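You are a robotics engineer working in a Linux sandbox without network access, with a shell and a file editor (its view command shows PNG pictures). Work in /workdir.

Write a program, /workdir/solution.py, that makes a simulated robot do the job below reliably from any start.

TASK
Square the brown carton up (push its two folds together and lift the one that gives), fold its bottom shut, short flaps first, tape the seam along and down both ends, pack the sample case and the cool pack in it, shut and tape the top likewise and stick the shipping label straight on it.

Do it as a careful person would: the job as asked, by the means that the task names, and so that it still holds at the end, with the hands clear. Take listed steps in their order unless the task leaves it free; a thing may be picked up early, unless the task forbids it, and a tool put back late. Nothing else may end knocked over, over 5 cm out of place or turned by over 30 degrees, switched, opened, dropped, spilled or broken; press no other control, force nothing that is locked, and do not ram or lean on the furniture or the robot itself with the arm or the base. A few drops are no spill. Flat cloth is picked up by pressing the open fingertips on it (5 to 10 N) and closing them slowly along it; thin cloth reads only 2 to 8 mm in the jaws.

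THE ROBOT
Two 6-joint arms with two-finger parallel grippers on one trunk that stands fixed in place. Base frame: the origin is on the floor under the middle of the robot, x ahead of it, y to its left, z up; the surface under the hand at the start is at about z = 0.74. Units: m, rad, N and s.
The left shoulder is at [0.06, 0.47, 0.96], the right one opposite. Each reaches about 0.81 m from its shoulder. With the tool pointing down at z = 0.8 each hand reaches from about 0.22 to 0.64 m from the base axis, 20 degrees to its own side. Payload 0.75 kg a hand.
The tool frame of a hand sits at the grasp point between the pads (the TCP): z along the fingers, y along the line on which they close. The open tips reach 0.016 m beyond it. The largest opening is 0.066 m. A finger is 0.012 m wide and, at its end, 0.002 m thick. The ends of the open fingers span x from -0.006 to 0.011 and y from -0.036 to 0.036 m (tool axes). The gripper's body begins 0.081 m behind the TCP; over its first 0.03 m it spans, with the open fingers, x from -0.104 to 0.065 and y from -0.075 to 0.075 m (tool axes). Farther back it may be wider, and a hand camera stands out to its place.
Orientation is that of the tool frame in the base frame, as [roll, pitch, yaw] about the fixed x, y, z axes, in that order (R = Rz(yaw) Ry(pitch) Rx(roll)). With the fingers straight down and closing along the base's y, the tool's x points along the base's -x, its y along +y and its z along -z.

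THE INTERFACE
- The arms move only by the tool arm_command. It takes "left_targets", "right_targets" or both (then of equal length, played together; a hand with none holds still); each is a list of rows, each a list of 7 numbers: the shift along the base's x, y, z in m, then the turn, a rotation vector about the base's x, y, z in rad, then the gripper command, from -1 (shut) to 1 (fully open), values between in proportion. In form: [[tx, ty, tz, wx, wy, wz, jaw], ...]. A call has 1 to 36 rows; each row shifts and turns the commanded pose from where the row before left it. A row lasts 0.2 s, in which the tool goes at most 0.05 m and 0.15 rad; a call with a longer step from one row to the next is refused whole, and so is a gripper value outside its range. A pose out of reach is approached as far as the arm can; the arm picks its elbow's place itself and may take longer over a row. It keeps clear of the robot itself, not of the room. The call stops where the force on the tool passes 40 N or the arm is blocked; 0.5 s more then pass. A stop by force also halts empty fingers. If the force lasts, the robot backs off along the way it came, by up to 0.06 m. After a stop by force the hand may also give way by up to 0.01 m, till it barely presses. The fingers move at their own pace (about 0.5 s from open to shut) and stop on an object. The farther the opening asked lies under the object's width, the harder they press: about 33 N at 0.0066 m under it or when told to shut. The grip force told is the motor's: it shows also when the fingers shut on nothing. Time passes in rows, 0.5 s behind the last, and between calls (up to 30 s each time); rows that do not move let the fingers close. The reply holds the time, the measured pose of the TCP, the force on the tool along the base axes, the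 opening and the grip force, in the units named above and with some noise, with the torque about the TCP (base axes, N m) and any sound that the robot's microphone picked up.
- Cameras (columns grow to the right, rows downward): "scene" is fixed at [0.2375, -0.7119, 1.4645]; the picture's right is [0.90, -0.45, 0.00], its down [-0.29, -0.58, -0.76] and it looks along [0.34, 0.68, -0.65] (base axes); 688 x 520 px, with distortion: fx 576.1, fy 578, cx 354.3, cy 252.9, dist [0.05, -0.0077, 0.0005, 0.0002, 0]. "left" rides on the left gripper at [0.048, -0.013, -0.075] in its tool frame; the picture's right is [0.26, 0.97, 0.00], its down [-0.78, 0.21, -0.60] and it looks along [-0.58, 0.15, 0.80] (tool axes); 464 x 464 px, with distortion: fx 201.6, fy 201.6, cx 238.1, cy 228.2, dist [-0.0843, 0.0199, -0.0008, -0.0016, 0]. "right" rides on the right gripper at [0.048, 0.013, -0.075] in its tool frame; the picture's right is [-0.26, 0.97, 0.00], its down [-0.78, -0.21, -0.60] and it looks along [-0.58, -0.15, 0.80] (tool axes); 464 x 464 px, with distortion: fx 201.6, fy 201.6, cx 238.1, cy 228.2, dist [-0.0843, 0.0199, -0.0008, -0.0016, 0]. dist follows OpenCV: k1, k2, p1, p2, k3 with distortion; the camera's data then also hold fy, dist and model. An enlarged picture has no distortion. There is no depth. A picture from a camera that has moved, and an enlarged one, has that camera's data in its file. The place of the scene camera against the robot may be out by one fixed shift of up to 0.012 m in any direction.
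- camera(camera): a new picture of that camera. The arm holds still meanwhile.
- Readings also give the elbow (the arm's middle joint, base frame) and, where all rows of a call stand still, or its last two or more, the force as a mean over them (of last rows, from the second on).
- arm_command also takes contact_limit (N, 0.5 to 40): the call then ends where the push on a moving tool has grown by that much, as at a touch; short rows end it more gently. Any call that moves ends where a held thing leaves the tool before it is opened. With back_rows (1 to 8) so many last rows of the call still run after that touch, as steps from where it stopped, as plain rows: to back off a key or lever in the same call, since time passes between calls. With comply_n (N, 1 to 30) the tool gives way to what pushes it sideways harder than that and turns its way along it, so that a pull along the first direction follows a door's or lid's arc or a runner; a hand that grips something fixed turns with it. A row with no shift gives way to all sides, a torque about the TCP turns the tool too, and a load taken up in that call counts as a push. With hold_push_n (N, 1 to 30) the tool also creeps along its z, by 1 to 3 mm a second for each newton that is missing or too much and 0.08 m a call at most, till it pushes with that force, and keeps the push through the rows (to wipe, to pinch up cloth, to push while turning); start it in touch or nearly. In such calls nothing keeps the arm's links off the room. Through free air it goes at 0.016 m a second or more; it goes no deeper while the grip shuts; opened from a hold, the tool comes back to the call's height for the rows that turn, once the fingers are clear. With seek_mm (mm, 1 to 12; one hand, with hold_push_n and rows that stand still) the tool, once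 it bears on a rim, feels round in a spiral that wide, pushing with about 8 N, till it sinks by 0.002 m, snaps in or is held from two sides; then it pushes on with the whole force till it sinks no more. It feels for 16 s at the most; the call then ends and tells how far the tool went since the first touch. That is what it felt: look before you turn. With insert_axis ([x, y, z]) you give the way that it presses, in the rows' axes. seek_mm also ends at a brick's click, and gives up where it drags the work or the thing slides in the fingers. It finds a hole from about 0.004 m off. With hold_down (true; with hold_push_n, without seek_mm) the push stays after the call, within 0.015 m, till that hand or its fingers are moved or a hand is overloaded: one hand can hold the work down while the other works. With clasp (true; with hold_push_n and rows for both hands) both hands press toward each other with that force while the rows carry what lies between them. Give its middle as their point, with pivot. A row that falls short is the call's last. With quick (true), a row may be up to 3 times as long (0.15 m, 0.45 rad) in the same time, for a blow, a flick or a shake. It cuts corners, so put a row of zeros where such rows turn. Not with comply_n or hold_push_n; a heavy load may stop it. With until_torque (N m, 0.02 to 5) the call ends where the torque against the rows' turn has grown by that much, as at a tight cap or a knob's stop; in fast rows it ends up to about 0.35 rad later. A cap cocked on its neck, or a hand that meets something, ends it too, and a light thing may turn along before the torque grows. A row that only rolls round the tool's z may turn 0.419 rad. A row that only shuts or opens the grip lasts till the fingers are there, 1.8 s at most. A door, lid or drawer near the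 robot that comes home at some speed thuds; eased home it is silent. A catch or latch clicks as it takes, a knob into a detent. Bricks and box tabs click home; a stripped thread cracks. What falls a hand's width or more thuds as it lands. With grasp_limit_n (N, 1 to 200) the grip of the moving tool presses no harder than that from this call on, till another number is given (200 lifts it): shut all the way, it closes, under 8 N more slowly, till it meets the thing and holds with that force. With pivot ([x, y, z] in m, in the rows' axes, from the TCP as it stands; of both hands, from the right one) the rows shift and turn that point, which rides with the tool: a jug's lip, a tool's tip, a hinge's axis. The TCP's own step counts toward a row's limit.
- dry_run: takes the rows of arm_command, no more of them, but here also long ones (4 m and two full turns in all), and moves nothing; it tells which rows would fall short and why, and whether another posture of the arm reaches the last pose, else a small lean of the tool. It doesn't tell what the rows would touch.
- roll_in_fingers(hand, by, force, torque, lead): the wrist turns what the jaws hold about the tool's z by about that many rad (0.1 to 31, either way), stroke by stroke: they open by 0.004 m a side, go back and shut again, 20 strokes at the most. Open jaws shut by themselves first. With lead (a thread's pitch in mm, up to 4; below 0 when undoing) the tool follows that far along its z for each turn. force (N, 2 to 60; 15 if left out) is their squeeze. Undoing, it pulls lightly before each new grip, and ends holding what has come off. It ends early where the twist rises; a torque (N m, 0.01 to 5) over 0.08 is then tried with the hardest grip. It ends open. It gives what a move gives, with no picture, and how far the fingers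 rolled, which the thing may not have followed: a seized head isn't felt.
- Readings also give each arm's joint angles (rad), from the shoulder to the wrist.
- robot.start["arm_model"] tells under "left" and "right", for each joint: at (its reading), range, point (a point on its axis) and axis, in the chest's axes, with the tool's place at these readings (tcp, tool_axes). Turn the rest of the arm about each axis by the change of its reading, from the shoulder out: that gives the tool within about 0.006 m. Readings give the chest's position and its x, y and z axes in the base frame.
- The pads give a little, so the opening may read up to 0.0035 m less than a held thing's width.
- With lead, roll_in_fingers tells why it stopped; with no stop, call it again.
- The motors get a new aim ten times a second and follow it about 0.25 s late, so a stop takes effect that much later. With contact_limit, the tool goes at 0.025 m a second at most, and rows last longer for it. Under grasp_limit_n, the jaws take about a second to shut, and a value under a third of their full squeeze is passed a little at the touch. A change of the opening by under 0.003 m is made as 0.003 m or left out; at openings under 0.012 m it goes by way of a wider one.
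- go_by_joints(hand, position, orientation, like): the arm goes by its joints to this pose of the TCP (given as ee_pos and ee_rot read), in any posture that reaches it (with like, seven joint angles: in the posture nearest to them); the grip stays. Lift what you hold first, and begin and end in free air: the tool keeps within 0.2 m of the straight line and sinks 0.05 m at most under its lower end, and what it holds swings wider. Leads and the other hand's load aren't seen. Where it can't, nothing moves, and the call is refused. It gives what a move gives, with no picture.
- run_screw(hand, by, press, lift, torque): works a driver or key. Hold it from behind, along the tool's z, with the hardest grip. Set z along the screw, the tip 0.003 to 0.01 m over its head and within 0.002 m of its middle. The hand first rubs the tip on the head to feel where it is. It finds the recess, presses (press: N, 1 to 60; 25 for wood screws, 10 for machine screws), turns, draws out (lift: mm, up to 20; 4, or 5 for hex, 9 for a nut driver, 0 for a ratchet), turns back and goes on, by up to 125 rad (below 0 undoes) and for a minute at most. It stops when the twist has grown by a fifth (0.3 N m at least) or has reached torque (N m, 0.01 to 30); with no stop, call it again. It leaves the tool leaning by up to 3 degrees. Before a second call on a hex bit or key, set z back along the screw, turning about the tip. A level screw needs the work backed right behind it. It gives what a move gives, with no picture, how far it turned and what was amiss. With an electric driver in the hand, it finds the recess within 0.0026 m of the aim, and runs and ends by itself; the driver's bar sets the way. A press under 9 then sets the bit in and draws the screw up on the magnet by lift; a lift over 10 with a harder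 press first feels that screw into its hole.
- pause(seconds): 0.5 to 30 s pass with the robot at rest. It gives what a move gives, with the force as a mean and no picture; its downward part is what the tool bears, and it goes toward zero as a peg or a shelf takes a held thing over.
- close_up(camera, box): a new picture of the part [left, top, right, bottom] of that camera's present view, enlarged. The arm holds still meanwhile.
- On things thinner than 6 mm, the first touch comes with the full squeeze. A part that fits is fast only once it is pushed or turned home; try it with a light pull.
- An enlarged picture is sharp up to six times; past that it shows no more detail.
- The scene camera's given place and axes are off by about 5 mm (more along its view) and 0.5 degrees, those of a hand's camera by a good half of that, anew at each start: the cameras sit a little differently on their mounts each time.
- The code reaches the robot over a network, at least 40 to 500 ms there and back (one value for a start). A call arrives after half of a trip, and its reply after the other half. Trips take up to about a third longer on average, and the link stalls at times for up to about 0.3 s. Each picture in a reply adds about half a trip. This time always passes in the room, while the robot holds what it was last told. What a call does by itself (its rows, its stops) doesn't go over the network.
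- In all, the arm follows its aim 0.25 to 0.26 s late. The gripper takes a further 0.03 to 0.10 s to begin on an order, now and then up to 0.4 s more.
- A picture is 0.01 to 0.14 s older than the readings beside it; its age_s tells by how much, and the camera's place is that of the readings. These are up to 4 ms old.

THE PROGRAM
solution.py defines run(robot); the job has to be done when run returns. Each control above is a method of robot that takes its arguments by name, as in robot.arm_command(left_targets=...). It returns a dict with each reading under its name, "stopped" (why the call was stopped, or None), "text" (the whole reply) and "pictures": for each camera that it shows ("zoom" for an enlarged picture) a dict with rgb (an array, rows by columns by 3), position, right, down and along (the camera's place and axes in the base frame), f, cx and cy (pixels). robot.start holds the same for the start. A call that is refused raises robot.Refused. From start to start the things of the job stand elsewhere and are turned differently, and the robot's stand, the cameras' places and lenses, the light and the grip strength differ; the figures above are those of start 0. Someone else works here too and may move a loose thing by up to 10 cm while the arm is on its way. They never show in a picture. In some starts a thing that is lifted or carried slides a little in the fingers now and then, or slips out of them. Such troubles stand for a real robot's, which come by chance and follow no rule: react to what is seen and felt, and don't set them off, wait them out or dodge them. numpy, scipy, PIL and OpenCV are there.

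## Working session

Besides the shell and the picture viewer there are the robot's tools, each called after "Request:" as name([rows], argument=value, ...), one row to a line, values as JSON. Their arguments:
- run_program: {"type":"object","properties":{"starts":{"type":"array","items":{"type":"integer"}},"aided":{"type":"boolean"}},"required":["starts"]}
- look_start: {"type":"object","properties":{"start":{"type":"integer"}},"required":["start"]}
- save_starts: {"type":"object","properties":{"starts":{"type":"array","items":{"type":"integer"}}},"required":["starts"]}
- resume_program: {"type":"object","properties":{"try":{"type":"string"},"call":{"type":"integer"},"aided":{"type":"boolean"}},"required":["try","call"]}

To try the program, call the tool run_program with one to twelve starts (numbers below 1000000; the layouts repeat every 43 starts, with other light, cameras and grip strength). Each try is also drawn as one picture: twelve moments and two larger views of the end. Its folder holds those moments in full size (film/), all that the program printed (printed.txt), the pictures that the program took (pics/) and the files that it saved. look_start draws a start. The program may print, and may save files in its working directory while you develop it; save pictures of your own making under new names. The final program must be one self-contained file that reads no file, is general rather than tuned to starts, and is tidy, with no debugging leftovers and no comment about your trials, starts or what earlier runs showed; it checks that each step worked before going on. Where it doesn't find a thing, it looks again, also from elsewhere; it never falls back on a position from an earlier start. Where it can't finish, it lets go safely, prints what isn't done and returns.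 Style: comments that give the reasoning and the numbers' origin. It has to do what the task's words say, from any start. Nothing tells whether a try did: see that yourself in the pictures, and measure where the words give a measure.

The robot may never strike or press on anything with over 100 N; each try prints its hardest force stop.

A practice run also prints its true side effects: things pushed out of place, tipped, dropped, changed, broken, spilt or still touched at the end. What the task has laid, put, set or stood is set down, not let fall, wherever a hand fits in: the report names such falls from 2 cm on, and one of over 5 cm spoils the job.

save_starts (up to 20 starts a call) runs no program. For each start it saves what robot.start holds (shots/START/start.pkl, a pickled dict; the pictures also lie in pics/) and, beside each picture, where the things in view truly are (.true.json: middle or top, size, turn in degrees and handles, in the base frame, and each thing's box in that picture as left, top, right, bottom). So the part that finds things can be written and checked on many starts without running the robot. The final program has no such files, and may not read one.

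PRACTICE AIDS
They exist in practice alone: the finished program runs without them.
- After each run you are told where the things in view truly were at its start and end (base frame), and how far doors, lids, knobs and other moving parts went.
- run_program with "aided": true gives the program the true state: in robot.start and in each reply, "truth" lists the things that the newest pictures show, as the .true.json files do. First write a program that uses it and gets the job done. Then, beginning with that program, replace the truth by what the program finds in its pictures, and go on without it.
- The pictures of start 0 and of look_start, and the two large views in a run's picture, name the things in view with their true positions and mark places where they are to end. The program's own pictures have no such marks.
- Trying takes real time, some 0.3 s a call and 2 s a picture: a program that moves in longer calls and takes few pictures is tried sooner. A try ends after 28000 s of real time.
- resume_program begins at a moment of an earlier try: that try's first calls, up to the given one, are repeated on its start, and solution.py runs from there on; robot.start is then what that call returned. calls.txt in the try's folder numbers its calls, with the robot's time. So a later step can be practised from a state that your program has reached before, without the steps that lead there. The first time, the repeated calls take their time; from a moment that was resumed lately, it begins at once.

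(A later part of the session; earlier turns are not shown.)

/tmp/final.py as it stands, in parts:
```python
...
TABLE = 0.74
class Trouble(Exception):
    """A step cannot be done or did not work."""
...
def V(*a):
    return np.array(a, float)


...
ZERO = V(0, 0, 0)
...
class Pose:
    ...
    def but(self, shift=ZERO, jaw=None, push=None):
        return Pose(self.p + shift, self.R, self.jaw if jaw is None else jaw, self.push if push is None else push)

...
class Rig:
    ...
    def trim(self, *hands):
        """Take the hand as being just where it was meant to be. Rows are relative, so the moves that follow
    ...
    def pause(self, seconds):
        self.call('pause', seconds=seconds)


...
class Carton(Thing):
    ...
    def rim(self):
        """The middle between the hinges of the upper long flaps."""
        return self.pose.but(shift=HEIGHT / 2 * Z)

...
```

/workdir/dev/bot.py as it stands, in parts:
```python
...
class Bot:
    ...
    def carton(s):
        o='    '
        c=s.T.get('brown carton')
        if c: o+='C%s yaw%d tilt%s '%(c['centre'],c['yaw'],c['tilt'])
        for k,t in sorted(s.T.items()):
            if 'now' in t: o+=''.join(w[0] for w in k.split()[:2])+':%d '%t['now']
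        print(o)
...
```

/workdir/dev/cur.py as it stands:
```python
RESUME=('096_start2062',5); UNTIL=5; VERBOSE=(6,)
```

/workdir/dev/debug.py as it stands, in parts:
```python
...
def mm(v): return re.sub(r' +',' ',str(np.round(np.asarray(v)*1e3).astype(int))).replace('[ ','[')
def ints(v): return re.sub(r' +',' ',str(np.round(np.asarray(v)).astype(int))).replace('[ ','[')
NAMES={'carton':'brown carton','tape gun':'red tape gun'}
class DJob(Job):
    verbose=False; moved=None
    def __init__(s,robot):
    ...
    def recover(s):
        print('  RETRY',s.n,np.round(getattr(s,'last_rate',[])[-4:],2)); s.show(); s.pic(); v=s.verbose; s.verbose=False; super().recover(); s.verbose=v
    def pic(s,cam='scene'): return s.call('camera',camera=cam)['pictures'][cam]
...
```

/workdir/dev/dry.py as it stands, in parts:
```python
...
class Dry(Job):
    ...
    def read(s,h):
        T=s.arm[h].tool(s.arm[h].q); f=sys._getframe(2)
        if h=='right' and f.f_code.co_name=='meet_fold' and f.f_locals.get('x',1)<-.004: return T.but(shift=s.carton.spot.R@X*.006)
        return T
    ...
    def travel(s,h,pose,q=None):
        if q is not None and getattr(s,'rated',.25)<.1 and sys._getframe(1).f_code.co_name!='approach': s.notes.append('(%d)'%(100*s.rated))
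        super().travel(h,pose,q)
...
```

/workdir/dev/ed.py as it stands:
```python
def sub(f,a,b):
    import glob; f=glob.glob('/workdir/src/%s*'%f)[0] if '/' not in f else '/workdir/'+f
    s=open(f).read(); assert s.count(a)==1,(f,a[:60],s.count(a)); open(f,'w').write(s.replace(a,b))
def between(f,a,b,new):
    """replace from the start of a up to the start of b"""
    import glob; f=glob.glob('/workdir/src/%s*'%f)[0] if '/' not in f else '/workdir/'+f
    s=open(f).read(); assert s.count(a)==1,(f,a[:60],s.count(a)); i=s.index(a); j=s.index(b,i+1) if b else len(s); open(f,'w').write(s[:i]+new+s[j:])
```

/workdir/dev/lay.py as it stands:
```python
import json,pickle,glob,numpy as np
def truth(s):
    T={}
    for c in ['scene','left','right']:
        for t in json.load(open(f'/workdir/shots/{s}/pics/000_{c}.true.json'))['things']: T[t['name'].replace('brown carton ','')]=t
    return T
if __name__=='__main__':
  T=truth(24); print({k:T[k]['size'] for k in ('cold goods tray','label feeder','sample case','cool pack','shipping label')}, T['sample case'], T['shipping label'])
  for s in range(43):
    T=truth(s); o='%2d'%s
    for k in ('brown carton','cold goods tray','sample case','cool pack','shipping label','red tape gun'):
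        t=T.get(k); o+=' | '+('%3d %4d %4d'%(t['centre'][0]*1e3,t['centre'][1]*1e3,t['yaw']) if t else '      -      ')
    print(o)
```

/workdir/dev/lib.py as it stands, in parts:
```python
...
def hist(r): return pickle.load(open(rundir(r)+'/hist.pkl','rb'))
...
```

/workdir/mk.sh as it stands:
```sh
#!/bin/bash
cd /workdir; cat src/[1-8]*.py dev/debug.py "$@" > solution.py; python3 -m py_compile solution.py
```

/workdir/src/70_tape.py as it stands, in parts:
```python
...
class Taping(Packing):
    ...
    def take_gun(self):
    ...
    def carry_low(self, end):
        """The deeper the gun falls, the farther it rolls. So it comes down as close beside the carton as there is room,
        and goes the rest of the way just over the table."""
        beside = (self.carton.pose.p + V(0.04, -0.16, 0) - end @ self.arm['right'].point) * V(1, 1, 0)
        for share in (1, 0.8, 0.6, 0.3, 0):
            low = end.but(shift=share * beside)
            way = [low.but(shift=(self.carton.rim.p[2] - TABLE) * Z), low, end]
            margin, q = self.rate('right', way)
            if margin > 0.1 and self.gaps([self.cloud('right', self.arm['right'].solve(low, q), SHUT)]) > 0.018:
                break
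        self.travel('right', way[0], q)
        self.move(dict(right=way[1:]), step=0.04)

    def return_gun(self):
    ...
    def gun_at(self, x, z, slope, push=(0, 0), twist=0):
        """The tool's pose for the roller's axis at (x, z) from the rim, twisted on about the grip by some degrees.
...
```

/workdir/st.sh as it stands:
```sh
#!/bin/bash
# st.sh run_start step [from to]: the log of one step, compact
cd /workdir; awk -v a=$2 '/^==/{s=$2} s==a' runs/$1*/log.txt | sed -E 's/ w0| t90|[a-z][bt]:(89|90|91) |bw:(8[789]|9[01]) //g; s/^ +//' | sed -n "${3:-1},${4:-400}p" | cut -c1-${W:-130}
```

```bash
cd /workdir; python3 - <<'EOF'
exec(open('/workdir/dev/ed.py').read())
sub('70',"(self.carton.rim.p[2] - TABLE) * Z), low, end]","(self.carton.rim.p[2] - TABLE - 0.015) * Z), low, end]")
EOF
cat > dev/x4.py <<'EOF'
# drop test: the gun is let go at some row of its way back
_call=DJob.call
def _dropping(s,name,**k):
    if name=='arm_command' and getattr(s,'fuse',None) is not None and 'right_targets' in k:
        rows=k['right_targets']
        if s.fuse<len(rows):
            rows=rows[:s.fuse+3]+[[0.]*6+[-1.]]*2
            for r in rows[s.fuse:s.fuse+2]: r[6]=0.
            s.fuse=None; _call(s,name,right_targets=rows); s.arm['right'].drag*=0; s.trim('right'); s.pause(2); s.pic(); s.pic('left')
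            print('DROP at',mm(s.read('right')@s.arm['right'].point)); raise Trouble('dropped')
        s.fuse-=len(rows)
    return _call(s,name,**k)
DJob.call=_dropping
def where(b):
    t=b.T['red tape gun']; return '%s yaw%d tilt%d handle%s'%(mm(t['centre']),t['yaw'],t['tilt'],mm(V(*t['handles'][0])-t['centre']))
def extra(b):
    g=np.random.default_rng(int(abs(b.carton.x[0])*1e7))
    for k in range(DROPS):
        b.take_gun(); b.bias=ZERO
        b.travel('right',b.gun_at(-.15,-.05,30).but(shift=.13*Z))
        b.fuse=int(g.integers(2,26)); print('## drop',k,'fuse',b.fuse,'call',b.n)
        try: b.return_gun()
        except Trouble as e:
            b.recover(); b.pic(); b.pic('right'); print('## LIES',where(b))
            ok=False
            for _ in range(2):
                try: b.return_gun(); ok=True; break
                except Trouble as e: print('Could not:',e); b.recover()
            print('## BACK' if ok else '## LOST',where(b),b.n)
            if not ok: break
        b.fuse=None
DROPS=4
EOF
echo "UNTIL=8" > dev/cur.py; ./mk.sh dev/cur.py dev/x4.py
```

```text
(no output)
```

Request:
run_program(starts=[3053,3055,3058,3066,3075,3087], aided=true)

```text
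start 3053: the program ran to its end; ended at 616 s after 426 calls; force stops 0; side effects: none; picture: runs/109_start3053/film.png
truly, at the start (base frame, m): brown carton middle [0.366, -0.053, 0.742], turned -80.0 degrees; sample case middle [0.467, 0.297, 0.771], turned -92.0 degrees; brown carton inside top [0.323, -0.06, 0.816], turned -80.0 degrees; cool pack middle [0.363, 0.301, 0.761], turned -92.0 degrees; shipping label middle [0.602, 0.209, 0.815], turned -74.0 degrees; cold goods tray middle [0.415, 0.299, 0.748], turned -92.0 degrees; brown carton left wall middle [0.361, -0.021, 0.748], turned to 2.0 degrees (shut 90.0, open 0.0); brown carton left bottom flap middle [0.278, -0.035, 0.748], turned to 0.0 degrees (shut 90.0, open 0.0); brown carton front bottom flap middle [0.28, -0.068, 0.742], turned to 0.0 degrees (shut 90.0, open 0.0); brown carton left top flap middle [0.443, -0.006, 0.748], turned to 0.0 degrees (shut 90.0, open 0.0); brown carton back wall middle [0.391, -0.196, 0.751], turned to 178.0 degrees (shut 90.0, open 0.0); brown carton front top flap middle [0.453, -0.038, 0.742], turned to 0.0 degrees (shut 90.0, open 0.0); brown carton back bottom flap middle [0.305, -0.211, 0.751], turned to 0.0 degrees (shut 90.0, open 0.0); label feeder middle [0.627, 0.216, 0.777], turned -74.0 degrees; brown carton back top flap middle [0.478, -0.181, 0.751], turned to 0.0 degrees (shut 90.0, open 0.0); red tape gun middle [0.463, -0.362, 0.769], turned 3.0 degrees
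truly, at the end (base frame, m): brown carton middle [0.384, -0.199, 0.864], turned -3.0 degrees; sample case middle [0.467, 0.297, 0.771], turned -92.0 degrees; brown carton inside top [0.388, -0.125, 0.909], turned -3.0 degrees; cool pack middle [0.363, 0.301, 0.761], turned -92.0 degrees; shipping label middle [0.602, 0.209, 0.815], turned -74.0 degrees; red tape gun middle [0.453, -0.341, 0.769], turned -1.0 degrees; brown carton front top flap middle [0.384, -0.199, 0.776], turned to 0.1 degrees (shut 90.0, open 0.0); brown carton front bottom flap middle [0.386, -0.163, 0.914], turned to 90.3 degrees (shut 90.0, open 0.0); brown carton right wall middle [0.498, -0.131, 0.864], turned to 87.4 degrees (shut 90.0, open 0.0); brown carton right bottom flap middle [0.461, -0.128, 0.909], turned to 92.8 degrees (shut 90.0, open 0.0); brown carton right top flap middle [0.498, -0.132, 0.78], turned to -0.0 degrees (shut 90.0, open 0.0); brown carton left bottom flap middle [0.321, -0.123, 0.909], turned to 92.9 degrees (shut 90.0, open 0.0); brown carton back bottom flap middle [0.397, -0.088, 0.914], turned to 90.4 degrees (shut 90.0, open 0.0); brown carton left wall middle [0.285, -0.119, 0.864], turned to 87.4 degrees (shut 90.0, open 0.0); brown carton left top flap middle [0.285, -0.119, 0.78], turned to 0.0 degrees (shut 90.0, open 0.0); brown carton back wall middle [0.399, -0.051, 0.864], turned to 92.6 degrees (shut 90.0, open 0.0)
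truly, parts that move: brown carton left wall turns from 90 (shut) to 0 (open) degrees: 2 at the start, 2 to 135 on the way, 87.4 at the end; brown carton left bottom flap turns from 90 (shut) to 0 (open) degrees: 0 at the start, 0 to 153.6 on the way, 92.9 at the end; brown carton front bottom flap turns from 90 (shut) to 0 (open) degrees: 0 at the start, -2.4 to 90.5 on the way, 90.3 at the end; brown carton left top flap turns from 90 (shut) to 0 (open) degrees: 0 at the start, 0 to 0 on the way, 0 at the end; brown carton back wall turns from 90 (shut) to 0 (open) degrees: 178 at the start, 45 to 178 on the way, 92.6 at the end; brown carton front top flap turns from 90 (shut) to 0 (open) degrees: 0 at the start, -0.6 to 1.1 on the way, 0.1 at the end; brown carton back bottom flap turns from 90 (shut) to 0 (open) degrees: 0 at the start, 0 to 90.5 on the way, 90.4 at the end; brown carton back top flap turns from 90 (shut) to 0 (open) degrees: 0 at the start, 0 to 4 on the way, 2 at the end

start 3055: the program ran to its end; ended at 802 s after 534 calls; force stops 0; side effects: tape gun on the floor; picture: runs/109_start3055/film.png
truly, at the start (base frame, m): sample case middle [0.459, 0.246, 0.771], turned -10.0 degrees; brown carton inside top [0.422, -0.078, 0.816], turned -90.0 degrees; cool pack middle [0.441, 0.144, 0.761], turned -9.0 degrees; shipping label middle [0.636, 0.14, 0.815], turned -90.0 degrees; brown carton front bottom flap middle [0.379, -0.078, 0.742], turned to 0.0 degrees (shut 90.0, open 0.0); brown carton left bottom flap middle [0.383, -0.045, 0.748], turned to 0.0 degrees (shut 90.0, open 0.0); brown carton back bottom flap middle [0.379, -0.223, 0.751], turned to 0.0 degrees (shut 90.0, open 0.0); brown carton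 left wall middle [0.467, -0.045, 0.748], turned to 2.0 degrees (shut 90.0, open 0.0); brown carton back wall middle [0.467, -0.223, 0.751], turned to 178.0 degrees (shut 90.0, open 0.0); brown carton left top flap middle [0.551, -0.045, 0.748], turned to 0.0 degrees (shut 90.0, open 0.0); brown carton front top flap middle [0.555, -0.078, 0.742], turned to 0.0 degrees (shut 90.0, open 0.0); cold goods tray middle [0.45, 0.195, 0.748], turned -10.0 degrees; brown carton back top flap middle [0.555, -0.223, 0.751], turned to 0.0 degrees (shut 90.0, open 0.0); label feeder middle [0.662, 0.14, 0.777], turned -90.0 degrees; red tape gun middle [0.507, -0.45, 0.769], turned 0.0 degrees
truly, at the end (base frame, m): brown carton middle [0.616, -0.269, 0.864], turned 30.0 degrees; sample case middle [0.459, 0.246, 0.771], turned -10.0 degrees; brown carton inside top [0.579, -0.205, 0.909], turned 30.0 degrees; cool pack middle [0.441, 0.144, 0.761], turned -9.0 degrees; shipping label middle [0.636, 0.14, 0.815], turned -90.0 degrees; brown carton left wall middle [0.489, -0.256, 0.864], turned to 87.9 degrees (shut 90.0, open 0.0); brown carton left bottom flap middle [0.521, -0.239, 0.911], turned to 90.2 degrees (shut 90.0, open 0.0); cold goods tray middle [0.45, 0.195, 0.748], turned -10.0 degrees; brown carton left top flap middle [0.489, -0.256, 0.78], turned to -0.1 degrees (shut 90.0, open 0.0); brown carton front bottom flap middle [0.598, -0.237, 0.914], turned to 90.3 degrees (shut 90.0, open 0.0); brown carton back bottom flap middle [0.565, -0.17, 0.914], turned to 90.3 degrees (shut 90.0, open 0.0); brown carton back wall middle [0.547, -0.138, 0.864], turned to 92.1 degrees (shut 90.0, open 0.0); brown carton right bottom flap middle [0.642, -0.168, 0.91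], turned to 90.7 degrees (shut 90.0, open 0.0); brown carton front top flap middle [0.616, -0.27, 0.776], turned to -0.8 degrees (shut 90.0, open 0.0); brown carton back top flap middle [0.547, -0.138, 0.776], turned to 0.7 degrees (shut 90.0, open 0.0); label feeder middle [0.662, 0.14, 0.777], turned -90.0 degrees
truly, parts that move: brown carton front bottom flap turns from 90 (shut) to 0 (open) degrees: 0 at the start, -2 to 90.4 on the way, 90.3 at the end; brown carton left bottom flap turns from 90 (shut) to 0 (open) degrees: 0 at the start, 0 to 152.9 on the way, 90.2 at the end; brown carton back bottom flap turns from 90 (shut) to 0 (open) degrees: 0 at the start, 0 to 90.4 on the way, 90.3 at the end; brown carton left wall turns from 90 (shut) to 0 (open) degrees: 2 at the start, 2 to 134.6 on the way, 87.9 at the end; brown carton back wall turns from 90 (shut) to 0 (open) degrees: 178 at the start, 45.4 to 178 on the way, 92.1 at the end; brown carton left top flap turns from 90 (shut) to 0 (open) degrees: 0 at the start, -0.1 to 0 on the way, -0.1 at the end; brown carton front top flap turns from 90 (shut) to 0 (open) degrees: 0 at the start, -1.1 to 2.5 on the way, -0.8 at the end; brown carton back top flap turns from 90 (shut) to 0 (open) degrees: 0 at the start, -0.6 to 4 on the way, 0.7 at the end

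start 3058: the program ran to its end; ended at 763 s after 489 calls; force stops 0; side effects: none; picture: runs/109_start3058/film.png
truly, at the start (base frame, m): brown carton middle [0.374, 0.019, 0.742], turned -105.0 degrees; sample case middle [0.415, 0.301, 0.771], turned -96.0 degrees; brown carton inside top [0.331, 0.031, 0.816], turned -105.0 degrees; cool pack middle [0.312, 0.312, 0.761], turned -96.0 degrees; shipping label middle [0.549, 0.269, 0.815], turned -82.0 degrees; brown carton front bottom flap middle [0.289, 0.042, 0.742], turned to 0.0 degrees (shut 90.0, open 0.0); brown carton left bottom flap middle [0.302, 0.073, 0.748], turned to 0.0 degrees (shut 90.0, open 0.0); brown carton back bottom flap middle [0.251, -0.097, 0.751], turned to 0.0 degrees (shut 90.0, open 0.0); brown carton left wall middle [0.382, 0.051, 0.748], turned to 2.0 degrees (shut 90.0, open 0.0); brown carton back wall middle [0.336, -0.121, 0.751], turned to 178.0 degrees (shut 90.0, open 0.0); cold goods tray middle [0.364, 0.306, 0.748], turned -96.0 degrees; brown carton left top flap middle [0.463, 0.029, 0.748], turned to 0.0 degrees (shut 90.0, open 0.0); brown carton front top flap middle [0.458, -0.004, 0.742], turned to 0.0 degrees (shut 90.0, open 0.0); brown carton back top flap middle [0.42, -0.144, 0.751], turned to 0.0 degrees (shut 90.0, open 0.0); label feeder middle [0.575, 0.273, 0.777], turned -82.0 degrees
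truly, at the end (base frame, m): brown carton middle [0.437, -0.226, 0.864], turned -1.0 degrees; sample case middle [0.415, 0.301, 0.771], turned -96.0 degrees; brown carton inside top [0.439, -0.152, 0.909], turned -1.0 degrees; cool pack middle [0.312, 0.312, 0.761], turned -96.0 degrees; shipping label middle [0.549, 0.269, 0.815], turned -82.0 degrees; brown carton front bottom flap middle [0.438, -0.189, 0.914], turned to 90.5 degrees (shut 90.0, open 0.0); brown carton left bottom flap middle [0.372, -0.152, 0.909], turned to 91.9 degrees (shut 90.0, open 0.0); brown carton left wall middle [0.335, -0.15, 0.864], turned to 87.6 degrees (shut 90.0, open 0.0); brown carton back bottom flap middle [0.445, -0.115, 0.914], turned to 90.4 degrees (shut 90.0, open 0.0); brown carton right bottom flap middle [0.512, -0.152, 0.909], turned to 93.3 degrees (shut 90.0, open 0.0); brown carton front top flap middle [0.437, -0.226, 0.776], turned to 0.2 degrees (shut 90.0, open 0.0); brown carton left top flap middle [0.335, -0.15, 0.78], turned to -0.0 degrees (shut 90.0, open 0.0); cold goods tray middle [0.364, 0.306, 0.748], turned -96.0 degrees; brown carton back wall middle [0.446, -0.078, 0.864], turned to 92.4 degrees (shut 90.0, open 0.0); brown carton right wall middle [0.548, -0.154, 0.864], turned to 87.6 degrees (shut 90.0, open 0.0); red tape gun middle [0.222, -0.07, 0.789], turned -101.0 degrees
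truly, parts that move: brown carton front bottom flap turns from 90 (shut) to 0 (open) degrees: 0 at the start, -2.3 to 90.5 on the way, 90.5 at the end; brown carton left bottom flap turns from 90 (shut) to 0 (open) degrees: 0 at the start, 0 to 151.8 on the way, 91.9 at the end; brown carton back bottom flap turns from 90 (shut) to 0 (open) degrees: 0 at the start, 0 to 90.5 on the way, 90.4 at the end; brown carton left wall turns from 90 (shut) to 0 (open) degrees: 2 at the start, 2 to 135 on the way, 87.6 at the end; brown carton back wall turns from 90 (shut) to 0 (open) degrees: 178 at the start, 45 to 178 on the way, 92.4 at the end; brown carton left top flap turns from 90 (shut) to 0 (open) degrees: 0 at the start, 0 to 0 on the way, -0 at the end; brown carton front top flap turns from 90 (shut) to 0 (open) degrees: 0 at the start, -1.1 to 1 on the way, 0.2 at the end; brown carton back top flap turns from 90 (shut) to 0 (open) degrees: 0 at the start, 0 to 3.9 on the way, 0.8 at the end

start 3066: the program ran to its end; ended at 867 s after 587 calls; force stops 0; side effects: none; picture: runs/109_start3066/film.png
truly, at the start (base frame, m): sample case middle [0.423, 0.128, 0.771], turned -176.0 degrees; brown carton inside top [0.426, -0.148, 0.816], turned -130.0 degrees; cool pack middle [0.415, 0.232, 0.761], turned -176.0 degrees; shipping label middle [0.601, 0.103, 0.815], turned -74.0 degrees; cold goods tray middle [0.419, 0.18, 0.748], turned -176.0 degrees; brown carton back bottom flap middle [0.299, -0.231, 0.751], turned to 0.0 degrees (shut 90.0, open 0.0); brown carton front bottom flap middle [0.393, -0.121, 0.742], turned to 0.0 degrees (shut 90.0, open 0.0); brown carton left bottom flap middle [0.417, -0.098, 0.748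], turned to 0.0 degrees (shut 90.0, open 0.0); brown carton back wall middle [0.366, -0.288, 0.751], turned to 178.0 degrees (shut 90.0, open 0.0); brown carton left wall middle [0.481, -0.152, 0.748], turned to 2.0 degrees (shut 90.0, open 0.0); label feeder middle [0.626, 0.111, 0.777], turned -74.0 degrees; brown carton back top flap middle [0.433, -0.344, 0.751], turned to 0.0 degrees (shut 90.0, open 0.0); brown carton front top flap middle [0.527, -0.234, 0.742], turned to 0.0 degrees (shut 90.0, open 0.0); brown carton left top flap middle [0.545, -0.207, 0.748], turned to 0.0 degrees (shut 90.0, open 0.0)
truly, at the end (base frame, m): brown carton middle [0.389, -0.2, 0.864], turned -3.0 degrees; sample case middle [0.423, 0.128, 0.771], turned -176.0 degrees; brown carton inside top [0.393, -0.126, 0.909], turned -3.0 degrees; cool pack middle [0.415, 0.232, 0.761], turned -176.0 degrees; shipping label middle [0.601, 0.103, 0.815], turned -74.0 degrees; red tape gun middle [0.452, -0.52, 0.769], turned -18.0 degrees; brown carton back wall middle [0.401, -0.052, 0.864], turned to 91.4 degrees (shut 90.0, open 0.0); brown carton back bottom flap middle [0.399, -0.089, 0.914], turned to 90.5 degrees (shut 90.0, open 0.0); cold goods tray middle [0.419, 0.18, 0.748], turned -176.0 degrees; brown carton left bottom flap middle [0.325, -0.123, 0.909], turned to 92.2 degrees (shut 90.0, open 0.0); brown carton left wall middle [0.288, -0.12, 0.864], turned to 88.6 degrees (shut 90.0, open 0.0); brown carton front bottom flap middle [0.391, -0.163, 0.914], turned to 90.3 degrees (shut 90.0, open 0.0); brown carton back top flap middle [0.4, -0.053, 0.776], turned to 1.6 degrees (shut 90.0, open 0.0); brown carton right bottom flap middle [0.465, -0.129, 0.908],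 turned to 94.0 degrees (shut 90.0, open 0.0); brown carton left top flap middle [0.288, -0.12, 0.78], turned to 0.0 degrees (shut 90.0, open 0.0); brown carton right wall middle [0.502, -0.132, 0.864], turned to 88.6 degrees (shut 90.0, open 0.0)
truly, parts that move: brown carton back bottom flap turns from 90 (shut) to 0 (open) degrees: 0 at the start, 0 to 90.5 on the way, 90.5 at the end; brown carton front bottom flap turns from 90 (shut) to 0 (open) degrees: 0 at the start, -2.1 to 90.5 on the way, 90.3 at the end; brown carton left bottom flap turns from 90 (shut) to 0 (open) degrees: 0 at the start, 0 to 152.4 on the way, 92.2 at the end; brown carton back wall turns from 90 (shut) to 0 (open) degrees: 178 at the start, 45 to 178 on the way, 91.4 at the end; brown carton left wall turns from 90 (shut) to 0 (open) degrees: 2 at the start, 2 to 135 on the way, 88.6 at the end; brown carton back top flap turns from 90 (shut) to 0 (open) degrees: 0 at the start, -0.4 to 4.2 on the way, 1.6 at the end; brown carton front top flap turns from 90 (shut) to 0 (open) degrees: 0 at the start, -0.9 to 1.6 on the way, 0.2 at the end; brown carton left top flap turns from 90 (shut) to 0 (open) degrees: 0 at the start, 0 to 0 on the way, 0 at the end

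start 3075: the program ran to its end; ended at 1206 s after 622 calls; force stops 0; side effects: none; picture: runs/109_start3075/film.png
truly, at the start (base frame, m): brown carton middle [0.343, -0.108, 0.742], turned -85.0 degrees; sample case middle [0.393, 0.147, 0.771], turned -96.0 degrees; brown carton inside top [0.298, -0.112, 0.816], turned -85.0 degrees; cool pack middle [0.29, 0.159, 0.761], turned -96.0 degrees; shipping label middle [0.565, 0.155, 0.815], turned -118.0 degrees; brown carton back wall middle [0.356, -0.253, 0.751], turned to 178.0 degrees (shut 90.0, open 0.0); brown carton back top flap middle [0.443, -0.244, 0.751], turned to 0.0 degrees (shut 90.0, open 0.0); brown carton back bottom flap middle [0.269, -0.261, 0.751], turned to 0.0 degrees (shut 90.0, open 0.0); brown carton left wall middle [0.34, -0.076, 0.748], turned to 2.0 degrees (shut 90.0, open 0.0); brown carton front top flap middle [0.43, -0.1, 0.742], turned to 0.0 degrees (shut 90.0, open 0.0); brown carton left top flap middle [0.423, -0.068, 0.748], turned to 0.0 degrees (shut 90.0, open 0.0); brown carton front bottom flap middle [0.255, -0.116, 0.742], turned to 0.0 degrees (shut 90.0, open 0.0); brown carton left bottom flap middle [0.256, -0.084, 0.748], turned to 0.0 degrees (shut 90.0, open 0.0); red tape gun middle [0.422, -0.429, 0.769], turned -5.0 degrees; cold goods tray middle [0.341, 0.153, 0.748], turned -96.0 degrees; carton leaflet middle [0.763, -0.237, 0.873], turned -91.0 degrees
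truly, at the end (base frame, m): brown carton middle [0.517, -0.209, 0.864], turned 0.0 degrees; sample case middle [0.393, 0.147, 0.771], turned -96.0 degrees; brown carton inside top [0.517, -0.135, 0.909], turned 0.0 degrees; cool pack middle [0.29, 0.159, 0.761], turned -96.0 degrees; shipping label middle [0.565, 0.155, 0.815], turned -118.0 degrees; brown carton left bottom flap middle [0.45, -0.137, 0.909], turned to 93.1 degrees (shut 90.0, open 0.0); cold goods tray middle [0.341, 0.153, 0.748], turned -96.0 degrees; brown carton left wall middle [0.413, -0.136, 0.864], turned to 87.4 degrees (shut 90.0, open 0.0); brown carton front bottom flap middle [0.517, -0.172, 0.914], turned to 90.3 degrees (shut 90.0, open 0.0); red tape gun middle [0.357, -0.132, 0.767], turned -95.0 degrees; brown carton left top flap middle [0.414, -0.136, 0.78], turned to 1.4 degrees (shut 90.0, open 0.0); brown carton back bottom flap middle [0.523, -0.098, 0.914], turned to 90.4 degrees (shut 90.0, open 0.0); brown carton back wall middle [0.523, -0.061, 0.864], turned to 92.6 degrees (shut 90.0, open 0.0); brown carton front top flap middle [0.517, -0.21, 0.776], turned to -0.3 degrees (shut 90.0, open 0.0); brown carton right bottom flap middle [0.59, -0.133, 0.909], turned to 93.2 degrees (shut 90.0, open 0.0); label feeder middle [0.588, 0.142, 0.777], turned -118.0 degrees
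truly, parts that move: brown carton back wall turns from 90 (shut) to 0 (open) degrees: 178 at the start, 45 to 178 on the way, 92.6 at the end; brown carton back top flap turns from 90 (shut) to 0 (open) degrees: 0 at the start, -0.1 to 1.5 on the way, 1.3 at the end; brown carton back bottom flap turns from 90 (shut) to 0 (open) degrees: 0 at the start, 0 to 90.4 on the way, 90.4 at the end; brown carton left wall turns from 90 (shut) to 0 (open) degrees: 2 at the start, 2 to 135 on the way, 87.4 at the end; brown carton front top flap turns from 90 (shut) to 0 (open) degrees: 0 at the start, -0.9 to 1 on the way, -0.3 at the end; brown carton left top flap turns from 90 (shut) to 0 (open) degrees: 0 at the start, 0 to 1.4 on the way, 1.4 at the end; brown carton front bottom flap turns from 90 (shut) to 0 (open) degrees: 0 at the start, -2.1 to 90.4 on the way, 90.3 at the end; brown carton left bottom flap turns from 90 (shut) to 0 (open) degrees: 0 at the start, 0 to 154.2 on the way, 93.1 at the end

start 3087: the program ran to its end; ended at 994 s after 737 calls; force stops 0; side effects: none; picture: runs/109_start3087/film.png
truly, at the start (base frame, m): brown carton middle [0.459, -0.137, 0.742], turned -82.0 degrees; sample case middle [0.384, 0.079, 0.771], turned -176.0 degrees; brown carton inside top [0.414, -0.143, 0.816], turned -82.0 degrees; cool pack middle [0.377, 0.183, 0.761], turned -176.0 degrees; shipping label middle [0.599, 0.085, 0.815], turned -84.0 degrees; brown carton back bottom flap middle [0.391, -0.292, 0.751], turned to 0.0 degrees (shut 90.0, open 0.0); brown carton front bottom flap middle [0.372, -0.148, 0.742], turned to 0.0 degrees (shut 90.0, open 0.0); cold goods tray middle [0.381, 0.131, 0.748], turned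 -176.0 degrees; brown carton left bottom flap middle [0.371, -0.115, 0.748], turned to 0.0 degrees (shut 90.0, open 0.0); brown carton back wall middle [0.478, -0.281, 0.751], turned to 178.0 degrees (shut 90.0, open 0.0); brown carton left wall middle [0.454, -0.105, 0.748], turned to 2.0 degrees (shut 90.0, open 0.0); brown carton back top flap middle [0.564, -0.269, 0.751], turned to 0.0 degrees (shut 90.0, open 0.0); brown carton front top flap middle [0.545, -0.125, 0.742], turned to 0.0 degrees (shut 90.0, open 0.0); brown carton left top flap middle [0.537, -0.094, 0.748], turned to 0.0 degrees (shut 90.0, open 0.0); label feeder middle [0.625, 0.087, 0.777], turned -84.0 degrees; red tape gun middle [0.468, -0.503, 0.769], turned -23.0 degrees
truly, at the end (base frame, m): brown carton middle [0.386, -0.208, 0.864], turned -3.0 degrees; sample case middle [0.384, 0.079, 0.771], turned -176.0 degrees; brown carton inside top [0.389, -0.134, 0.909], turned -3.0 degrees; cool pack middle [0.377, 0.183, 0.761], turned -176.0 degrees; shipping label middle [0.599, 0.085, 0.815], turned -84.0 degrees; red tape gun middle [0.467, -0.495, 0.769], turned -20.0 degrees; brown carton back wall middle [0.399, -0.06, 0.864], turned to 92.6 degrees (shut 90.0, open 0.0); cold goods tray middle [0.381, 0.131, 0.748], turned -176.0 degrees; brown carton back bottom flap middle [0.398, -0.097, 0.914], turned to 90.3 degrees (shut 90.0, open 0.0); brown carton left bottom flap middle [0.323, -0.132, 0.909], turned to 92.4 degrees (shut 90.0, open 0.0); brown carton front bottom flap middle [0.388, -0.171, 0.914], turned to 90.3 degrees (shut 90.0, open 0.0); brown carton left wall middle [0.286, -0.129, 0.864], turned to 87.4 degrees (shut 90.0, open 0.0); brown carton back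 top flap middle [0.399, -0.061, 0.776], turned to 2.0 degrees (shut 90.0, open 0.0); brown carton right wall middle [0.499, -0.139, 0.864], turned to 87.4 degrees (shut 90.0, open 0.0); brown carton right bottom flap middle [0.463, -0.136, 0.91], turned to 91.5 degrees (shut 90.0, open 0.0); brown carton left top flap middle [0.286, -0.129, 0.78], turned to 0.0 degrees (shut 90.0, open 0.0)
truly, parts that move: brown carton back bottom flap turns from 90 (shut) to 0 (open) degrees: 0 at the start, 0 to 90.4 on the way, 90.3 at the end; brown carton front bottom flap turns from 90 (shut) to 0 (open) degrees: 0 at the start, -2.2 to 90.4 on the way, 90.3 at the end; brown carton left bottom flap turns from 90 (shut) to 0 (open) degrees: 0 at the start, 0 to 152.5 on the way, 92.4 at the end; brown carton back wall turns from 90 (shut) to 0 (open) degrees: 178 at the start, 47.6 to 178 on the way, 92.6 at the end; brown carton left wall turns from 90 (shut) to 0 (open) degrees: 2 at the start, 2 to 132.4 on the way, 87.4 at the end; brown carton back top flap turns from 90 (shut) to 0 (open) degrees: 0 at the start, 0 to 2 on the way, 2 at the end; brown carton front top flap turns from 90 (shut) to 0 (open) degrees: 0 at the start, -0.8 to 0.4 on the way, -0.2 at the end; brown carton left top flap turns from 90 (shut) to 0 (open) degrees: 0 at the start, 0 to 0 on the way, 0 at the end
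```

```bash
cd /workdir; for r in runs/109*; do echo "# $r"; grep -E "^##|^DROP|END|Could|CRASH|TROUBLE" $r/log.txt | cut -c1-130; done
```

```text
# runs/109_start3053
  [295] END F taped
  [298] END N taped
## drop 0 fuse 22 call 320
DROP at [608 -421 780]
## LIES [542 -394 1014] yaw-30 tilt63 handle[-76 32 48]
## BACK [448 -354 769] yaw10 tilt0 handle[-89 -34 0] 354
## drop 1 fuse 21 call 373
DROP at [603 -406 782]
## LIES [529 -389 1007] yaw-30 tilt61 handle[-73 31 52]
## BACK [446 -349 769] yaw14 tilt0 handle[-87 -40 0] 407
TROUBLE 423 stopped in row 13 (right hand): the held thing left the tool; the commanded pose is now the measured one [-0.06  0.22 
# runs/109_start3055
  [306] END F taped
  [309] END N taped
## drop 0 fuse 7 call 330
DROP at [439 -292 954]
## LIES [384 -256 1160] yaw-14 tilt78 handle[-63 10 70]
Could not: the tape gun is not back in its place
## BACK [494 -445 769] yaw2 tilt0 handle[-93 -21 0] 393
## drop 1 fuse 2 call 412
DROP at [377 -176 990]
## LIES [224 -121 1144] yaw-4 tilt90 handle[-61 4 73]
Could not: the tape gun is not to be found
Could not: the tape gun is not to be found
## LOST [224 -121 1144] yaw-4 tilt90 handle[-61 4 73] 534
# runs/109_start3058
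  [281] END F taped
  [284] END N taped
## drop 0 fuse 22 call 303
DROP at [434 -459 948]
## LIES [479 -424 769] yaw-38 tilt0 handle[-84 45 0]
## BACK [427 -384 769] yaw-15 tilt0 handle[-94 8 0] 348
## drop 1 fuse 2 call 367
DROP at [354 -178 996]
## LIES [222 -70 789] yaw-101 tilt90 handle[18 92 -17]
Could not: the tape gun is not to be found
Could not: the tape gun is not to be found
## LOST [222 -70 789] yaw-101 tilt90 handle[18 92 -17] 489
# runs/109_start3066
  [326] END F taped
  [329] END N taped
## drop 0 fuse 17 call 347
DROP at [509 -547 802]
## LIES [461 -468 1032] yaw-9 tilt91 handle[-65 10 68]
## BACK [439 -522 769] yaw-20 tilt0 handle[-93 17 0] 379
## drop 1 fuse 9 call 397
DROP at [458 -363 954]
## LIES [431 -304 1158] yaw-26 tilt82 handle[-62 25 67]
Could not: the tape gun is not back in its place
## BACK [441 -522 769] yaw-20 tilt0 handle[-94 15 0] 459
## drop 2 fuse 23 call 480
DROP at [554 -649 781]
## LIES [440 -584 769] yaw-35 tilt0 handle[-86 40 0]
Could not: the tape gun is not in the right hand
## BACK [443 -522 769] yaw-20 tilt0 handle[-94 17 0] 537
## drop 3 fuse 6 call 557
DROP at [440 -305 964]
## LIES [397 -239 1203] yaw-5 tilt92 handle[-69 7 65]
## BACK [452 -520 769] yaw-18 tilt0 handle[-94 12 0] 587
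# runs/109_start3075
  [285] END F taped
  [288] END N taped
## drop 0 fuse 13 call 306
DROP at [458 -338 802]
## LIES [406 -283 1018] yaw0 tilt86 handle[-75 -2 59]
## BACK [437 -432 769] yaw-5 tilt0 handle[-94 -9 0] 337
## drop 1 fuse 22 call 354
DROP at [580 -528 785]
## LIES [487 -415 769] yaw-54 tilt0 handle[-69 65 0]
Could not: the tape gun is not in the right hand
## BACK [432 -432 769] yaw-6 tilt0 handle[-95 -8 0] 411
## drop 2 fuse 24 call 429
DROP at [573 -527 788]
## LIES [455 -425 769] yaw-30 tilt0 handle[-89 33 0]
Could not: the tape gun is not in the right hand
## BACK [432 -433 769] yaw-7 tilt0 handle[-95 -6 0] 485
## drop 3 fuse 2 call 506
DROP at [368 -185 996]
## LIES [357 -132 767] yaw-95 tilt176 handle[25 92 -6]
Could not: the tape gun is not to be found
Could not: the tape gun is not to be found
## LOST [357 -132 767] yaw-95 tilt176 handle[25 92 -6] 622
# runs/109_start3087
Could not square the carton up: a fingertip has slid over its fold.
Could not square the carton up: a fingertip has slid over its fold.
  [434] END F taped
  [437] END N taped
## drop 0 fuse 24 call 458
DROP at [573 -619 801]
## LIES [453 -540 769] yaw-49 tilt0 handle[-74 59 0]
Could not: the tape gun is not in the right hand
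## BACK [463 -496 769] yaw-20 tilt0 handle[-93 16 0] 517
## drop 1 fuse 11 call 536
DROP at [460 -361 956]
## LIES [418 -313 1159] yaw-9 tilt84 handle[-65 8 70]
Could not: the tape gun is not back in its place
## BACK [460 -494 769] yaw-21 tilt0 handle[-94 17 0] 601
## drop 2 fuse 18 call 622
DROP at [515 -490 801]
## LIES [452 -420 1027] yaw5 tilt91 handle[-66 -6 68]
## BACK [468 -495 769] yaw-21 tilt0 handle[-94 17 0] 653
## drop 3 fuse 13 call 673
DROP at [457 -359 836]
## LIES [413 -306 1035] yaw-10 tilt85 handle[-61 7 72]
Could not: the tape gun is not back in its place
## BACK [467 -495 769] yaw-20 tilt0 handle[-93 17 0] 737
```

```bash
cd /workdir; tail -22 runs/109_start3053/log.txt | cut -c1-200; cat > /tmp/a.py <<'EOF'
exec(open('/workdir/dev/lib.py').read())
import collections
for r in ('109_start3053','084_start1088','096_start2062','109_start3075'):
    H=hist(r)
    for i,(m,name,k,rep) in enumerate(H):
        if name=='arm_command' and 'grasp_limit_n' in k and 'right_targets' in k and .018<rep['right_grip_width']<.027 and rep['right_gripper_force']>10 and k['grasp_limit_n']==200:
            o=''
            for m2,n2,k2,r2 in H[i:i+3]:
                if n2=='arm_command': o+=' | %d rows%d z%.3f w%.1f g%.0f F%s T%s'%(m2,len(k2['right_targets']),r2['right_ee_pos'][2],1e3*r2['right_grip_width'],r2['right_gripper_force'],np.round(r2['right_contact_force']).astype(int).tolist(),'!'*bool(r2['stopped']))
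            print(r[-4:],o)
EOF
python3 /tmp/a.py
```

```text
## drop 1 fuse 21 call 373
  [374] held 0.76/107 d[-1 0 1] [0 0 0] est[-150 1 81] s29 true[-154 1 84] s28 o-0/-0 T0.17 w22
  [377] held 0.81/109 d[-2 0 -1] [0 1 0] est[222 -263 -120] s50 true[220 -266 -118] s50 o-0/1 T0.22 w22
DROP at [603 -406 782]
  RETRY 381 [0.25 0.25 0.25 0.25]
  [381]  |l[309 173 1045] e[1 1 7] F[0 0 0] w66 |r[475 -386 924] e[0 0 0] F[0 1 1] w34 C[384 -199 864] y-3 t90 bb:90 bt:2 bw:87 fb:90 lb:92 rb:92 
  [389] saw carton slrl 0.81/255 [391 -130] -3 [88 90 90 90 90] e[-1 -5 -1] 0.1 | bb:90 bt:2 bw:87 fb:90 lb:92 rb:92 
  [389] saw carton slrl 0.83/254 [391 -130] -3 [88 90 90 82 89] e[-1 -5 -1] 0.2 | bb:90 bt:2 bw:87 fb:90 lb:92 rb:92 
  [389] saw carton slrl 0.83/255 [391 -130] -3 [88 90 90 82 89] e[-1 -5 -1] 0.2 | bb:90 bt:2 bw:87 fb:90 lb:92 rb:92 
  [389] saw carton slrl 0.83/253 [391 -130] -3 [88 90 90 81 71] e[-1 -5 -1] 0.2 | bb:90 bt:2 bw:87 fb:90 lb:92 rb:92 
## LIES [529 -389 1007] yaw-30 tilt61 handle[-73 31 52]
  [392] held 0.73/85 d[-15 -1 8] [-2 -20 8] est[209 -324 -17] s47 true[207 -316 -34] s43 o-19/-22 T0.28 w25
  [395] held 0.80/98 d[-4 -1 1] [1 1 1] est[217 -269 -121] s48 true[217 -258 -130] s47 o-10/-12 T0.25 w25
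  [401] held 0.89/111 d[-5 -1 -1] [2 1 -3] est[223 -223 -144] s89 true[222 -225 -152] s88 o19/19 T0.08 w23
  [407] saw tape gun rs 0.89/207 [444 -354] 14 e[-2 -5 0] 0.5
## BACK [446 -349 769] yaw14 tilt0 handle[-87 -40 0] 407
  [410] saw tape gun rs 0.90/197 [444 -353] 14 e[-2 -4 0] 0.4
  approach {'r': (-15, 22)}
  [413] saw tape gun rs 0.86/215 [446 -353] 14 e[0 -4 0] 0.4
  STOP 423 stopped in row 13 (right hand): the held thing left the tool; the commanded pose is now the measured one
TROUBLE 423 stopped in row 13 (right hand): the held thing left the tool; the commanded pose is now the measured one [-0.06  0.22  0.25  0.25  0.25  0.22]
  [423]  |l[310 174 1043] e[0 0 0] F[0 1 0] w66 |r[441 -371 849] e[0 0 0] F[1 0 0] w0 C[384 -199 864] y-3 t90 bb:90 bt:2 bw:87 fb:90 lb:92 rb:92 
3053  | 189 rows1 z0.765 w21.8 g30 F[0, -1, 3] T | 190 rows25 z0.905 w21.8 g29 F[1, 0, 0] T | 191 rows2 z0.944 w21.8 g29 F[6, -2, -8] T
3053  | 316 rows1 z0.763 w21.8 g29 F[-1, 0, 4] T | 317 rows25 z0.903 w21.8 g29 F[1, -1, 2] T | 318 rows2 z0.941 w21.8 g29 F[7, -2, -7] T
3053  | 369 rows1 z0.765 w21.8 g29 F[3, 0, 0] T | 370 rows25 z0.905 w21.8 g29 F[1, 0, -2] T | 371 rows2 z0.944 w21.8 g29 F[7, -1, -8] T
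3053  | 422 rows1 z0.766 w21.8 g29 F[-3, -2, 0] T | 423 rows25 z0.852 w0.0 g22 F[1, 0, 0] T!
1088  | 214 rows1 z0.760 w21.8 g24 F[-3, 1, 1] T | 215 rows19 z0.915 w21.7 g24 F[-5, 4, -1] T | 216 rows2 z0.955 w21.8 g24 F[1, 0, -7] T
1088  | 277 rows1 z0.760 w21.8 g24 F[0, 0, 6] T | 278 rows19 z0.910 w21.8 g24 F[-5, 4, -1] T | 279 rows2 z0.950 w21.8 g24 F[2, -1, -8] T
1088  | 713 rows1 z0.761 w21.8 g24 F[-1, 1, 0] T | 714 rows19 z0.887 w0.0 g17 F[1, -1, -1] T!
1088  | 744 rows1 z0.761 w21.8 g24 F[-5, 0, 1] T | 745 rows19 z0.915 w21.8 g24 F[-4, 4, -2] T | 746 rows2 z0.957 w21.8 g24 F[1, -1, -8] T
1088  | 856 rows1 z0.760 w21.7 g24 F[-1, 0, 6] T | 857 rows19 z0.914 w21.8 g25 F[-4, 3, -1] T | 858 rows2 z0.954 w21.8 g24 F[1, 0, -8] T
2062  | 194 rows1 z0.767 w21.6 g33 F[2, 0, 0] T | 195 rows25 z0.904 w8.0 g0 F[1, 0, 2] T | 196 rows2 z0.904 w0.0 g26 F[0, 0, 1] T!
3075  | 177 rows1 z0.766 w21.6 g33 F[0, 0, -1] T | 178 rows25 z0.904 w21.6 g33 F[1, -1, -1] T | 179 rows2 z0.945 w21.6 g33 F[5, -2, -8] T
3075  | 302 rows1 z0.763 w21.6 g33 F[-1, 0, 4] T | 303 rows25 z0.901 w21.6 g33 F[2, 0, 0] T | 304 rows2 z0.938 w21.6 g33 F[5, -3, -8] T
3075  | 350 rows1 z0.763 w21.6 g33 F[0, 1, 6] T | 351 rows25 z0.903 w21.6 g33 F[0, -1, 0] T | 352 rows2 z0.941 w21.6 g34 F[6, -3, -7] T
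3075  | 425 rows1 z0.762 w21.6 g33 F[1, 1, 7] T | 426 rows25 z0.904 w21.6 g33 F[1, 0, 1] T | 427 rows2 z0.942 w21.6 g34 F[4, -2, -8] T
3075  | 502 rows1 z0.764 w21.6 g33 F[-3, 2, 4] T | 503 rows25 z0.905 w21.6 g33 F[0, -1, 0] T | 504 rows2 z0.942 w21.6 g33 F[6, -3, -8] T
```

```bash
cd /workdir; W=190 ./st.sh 109_start3087 1 | head -50; grep -n "def " src/50_carton.py
```

```text
== 1 square the carton up (call 19, t 34, real 39)
[23] saw carton slr 0.95/222 [458 -137] -83 [2 0 0 0 0] e[-1 0] -0.8 | bw:2 
approach {'r': (0, 25)}
[27] saw carton slr 0.96/188 [458 -137] -83 [2 0 0 0 0] e[-1 0] -0.8 | bw:2 
[43] saw carton slr 0.97/230 [394 -156] -83 [2 0 0 0 0] e[-1 0] -0.2 | bw:2 
[48] saw carton slr 0.97/319 [394 -155] -83 [2 0 0 0 0] e[-1 1] -0.2 | bw:2 
approach {'l': (0, 1), 'r': (0, 3)}
[54] saw carton slr 0.96/255 [394 -156] -83 [2 0 0 0 0] e[-1 0] -0.1 | bw:2 
Could not square the carton up: a fingertip has slid over its fold.
RETRY 70 [-0.02  0.04  0.02  0.04]
[70]  |l[358 -54 765] e[-22 -21 5] F[-4 6 1] |r[412 -327 828] e[-6 31 1] F[0 -1 -3] w66 C[387 -160 742] y-79 t0 bw:2 
[84] saw carton slrlr 0.99/522 [388 -159] -80 [2 0 0 0 0] e[-1 1] -0.4 | bw:2 
[84] saw carton slrlr 0.99/522 [389 -159] -80 [2 0 0 0 0] e[0 1] -0.4 | bw:2 
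[84] saw carton slrlr 0.99/521 [389 -159] -80 [2 0 0 0 0] e[0 1] -0.4 | bw:2 
[84] MISSED carton slrlr 0.33/170 0.36/201 0.36/214 0.33/171 
[88] saw carton slr 0.98/240 [389 -160] -80 [2 0 0 0 0] e[0 0] -0.4 | bw:2 
approach {'r': (0, 25)}
[93] saw carton slr 0.97/214 [389 -160] -80 [2 0 0 0 0] e[0 0] -0.4 | bw:2 
[108] saw carton slr 0.95/217 [373 -162] -81 [2 0 0 0 0] e[0 0] 0.1 | bw:2 
[113] saw carton slr 0.98/307 [373 -162] -81 [2 0 0 0 0] e[0 0] 0.0 | bw:2 
approach {'l': (0, 6), 'r': (0, 3)}
[119] saw carton slr 0.95/266 [373 -162] -81 [2 0 0 0 0] e[0 0] 0.1 | bw:2 
Could not square the carton up: a fingertip has slid over its fold.
RETRY 136 [-0.05  0.04  0.06  0.04]
[136]  |l[336 -52 760] e[-17 -12 0] F[-1 2 2] |r[397 -332 829] e[-7 28 1] F[1 0 -4] w66 C[366 -162 742] y-77 t0 bw:2 
[150] saw carton slrlr 0.99/513 [368 -163] -78 [2 0 0 0 0] e[0 0] 0.2 | bw:2 
[150] saw carton slrlr 0.99/513 [368 -163] -78 [2 0 0 0 0] e[0 0] 0.2 | bw:2 
[150] saw carton slrlr 0.99/509 [368 -163] -78 [2 0 0 0 0] e[0 0] 0.2 | bw:2 
[150] MISSED carton slrlr 0.32/155 0.24/141 0.24/141 0.35/176 
[155] saw carton slr 0.97/309 [368 -163] -78 [2 0 0 0 0] e[0 0] 0.3 | bw:2 
approach {'l': (0, 6), 'r': (0, 4)}
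[161] saw carton slr 0.96/262 [368 -164] -78 [2 0 0 0 0] e[0 -1] 0.3 | bw:2 
[214] saw carton slr 0.96/295 [382 -224] -78 [88 0 0 0 0] e[-2 0] 0.2 | 
16:def left_stop(roll, x, z, corner, force=0):
23:def claw_at(x, z, push=ZERO):
29:def lifting(hinge, corner, slide=0, squeeze=0, down=0, beyond=0):
36:def squaring_ways(slide, corner):
45:def turning_path(start, end, corners, lift):
54:    def take_stock(self):
70:    def clearance(self, spots):
77:    def squaring_room(self, spot):
85:    def lay_out(self):
103:    def dragging_ways(self, spot, x):
111:    def drag(self, spot, x):
126:    def square(self):
140:        def go(step, **ways):
143:        def off(h, pose):
146:        def tips():
149:        def meet_fold(height):
162:        def open_to(corners):
213:    def clasp(self, stance, spots, wall, lift=0.015):
221:        def path(spot):
224:        def clasps(h, spot):
236:        def way(h, clasp, spot):
269:    def bottom_up(self):
278:    def tip(self, stance):
286:    def shift(self, flap, spots, lift):
292:        def path():
310:    def bring(self, goal, within=0.012, degrees=4):
```

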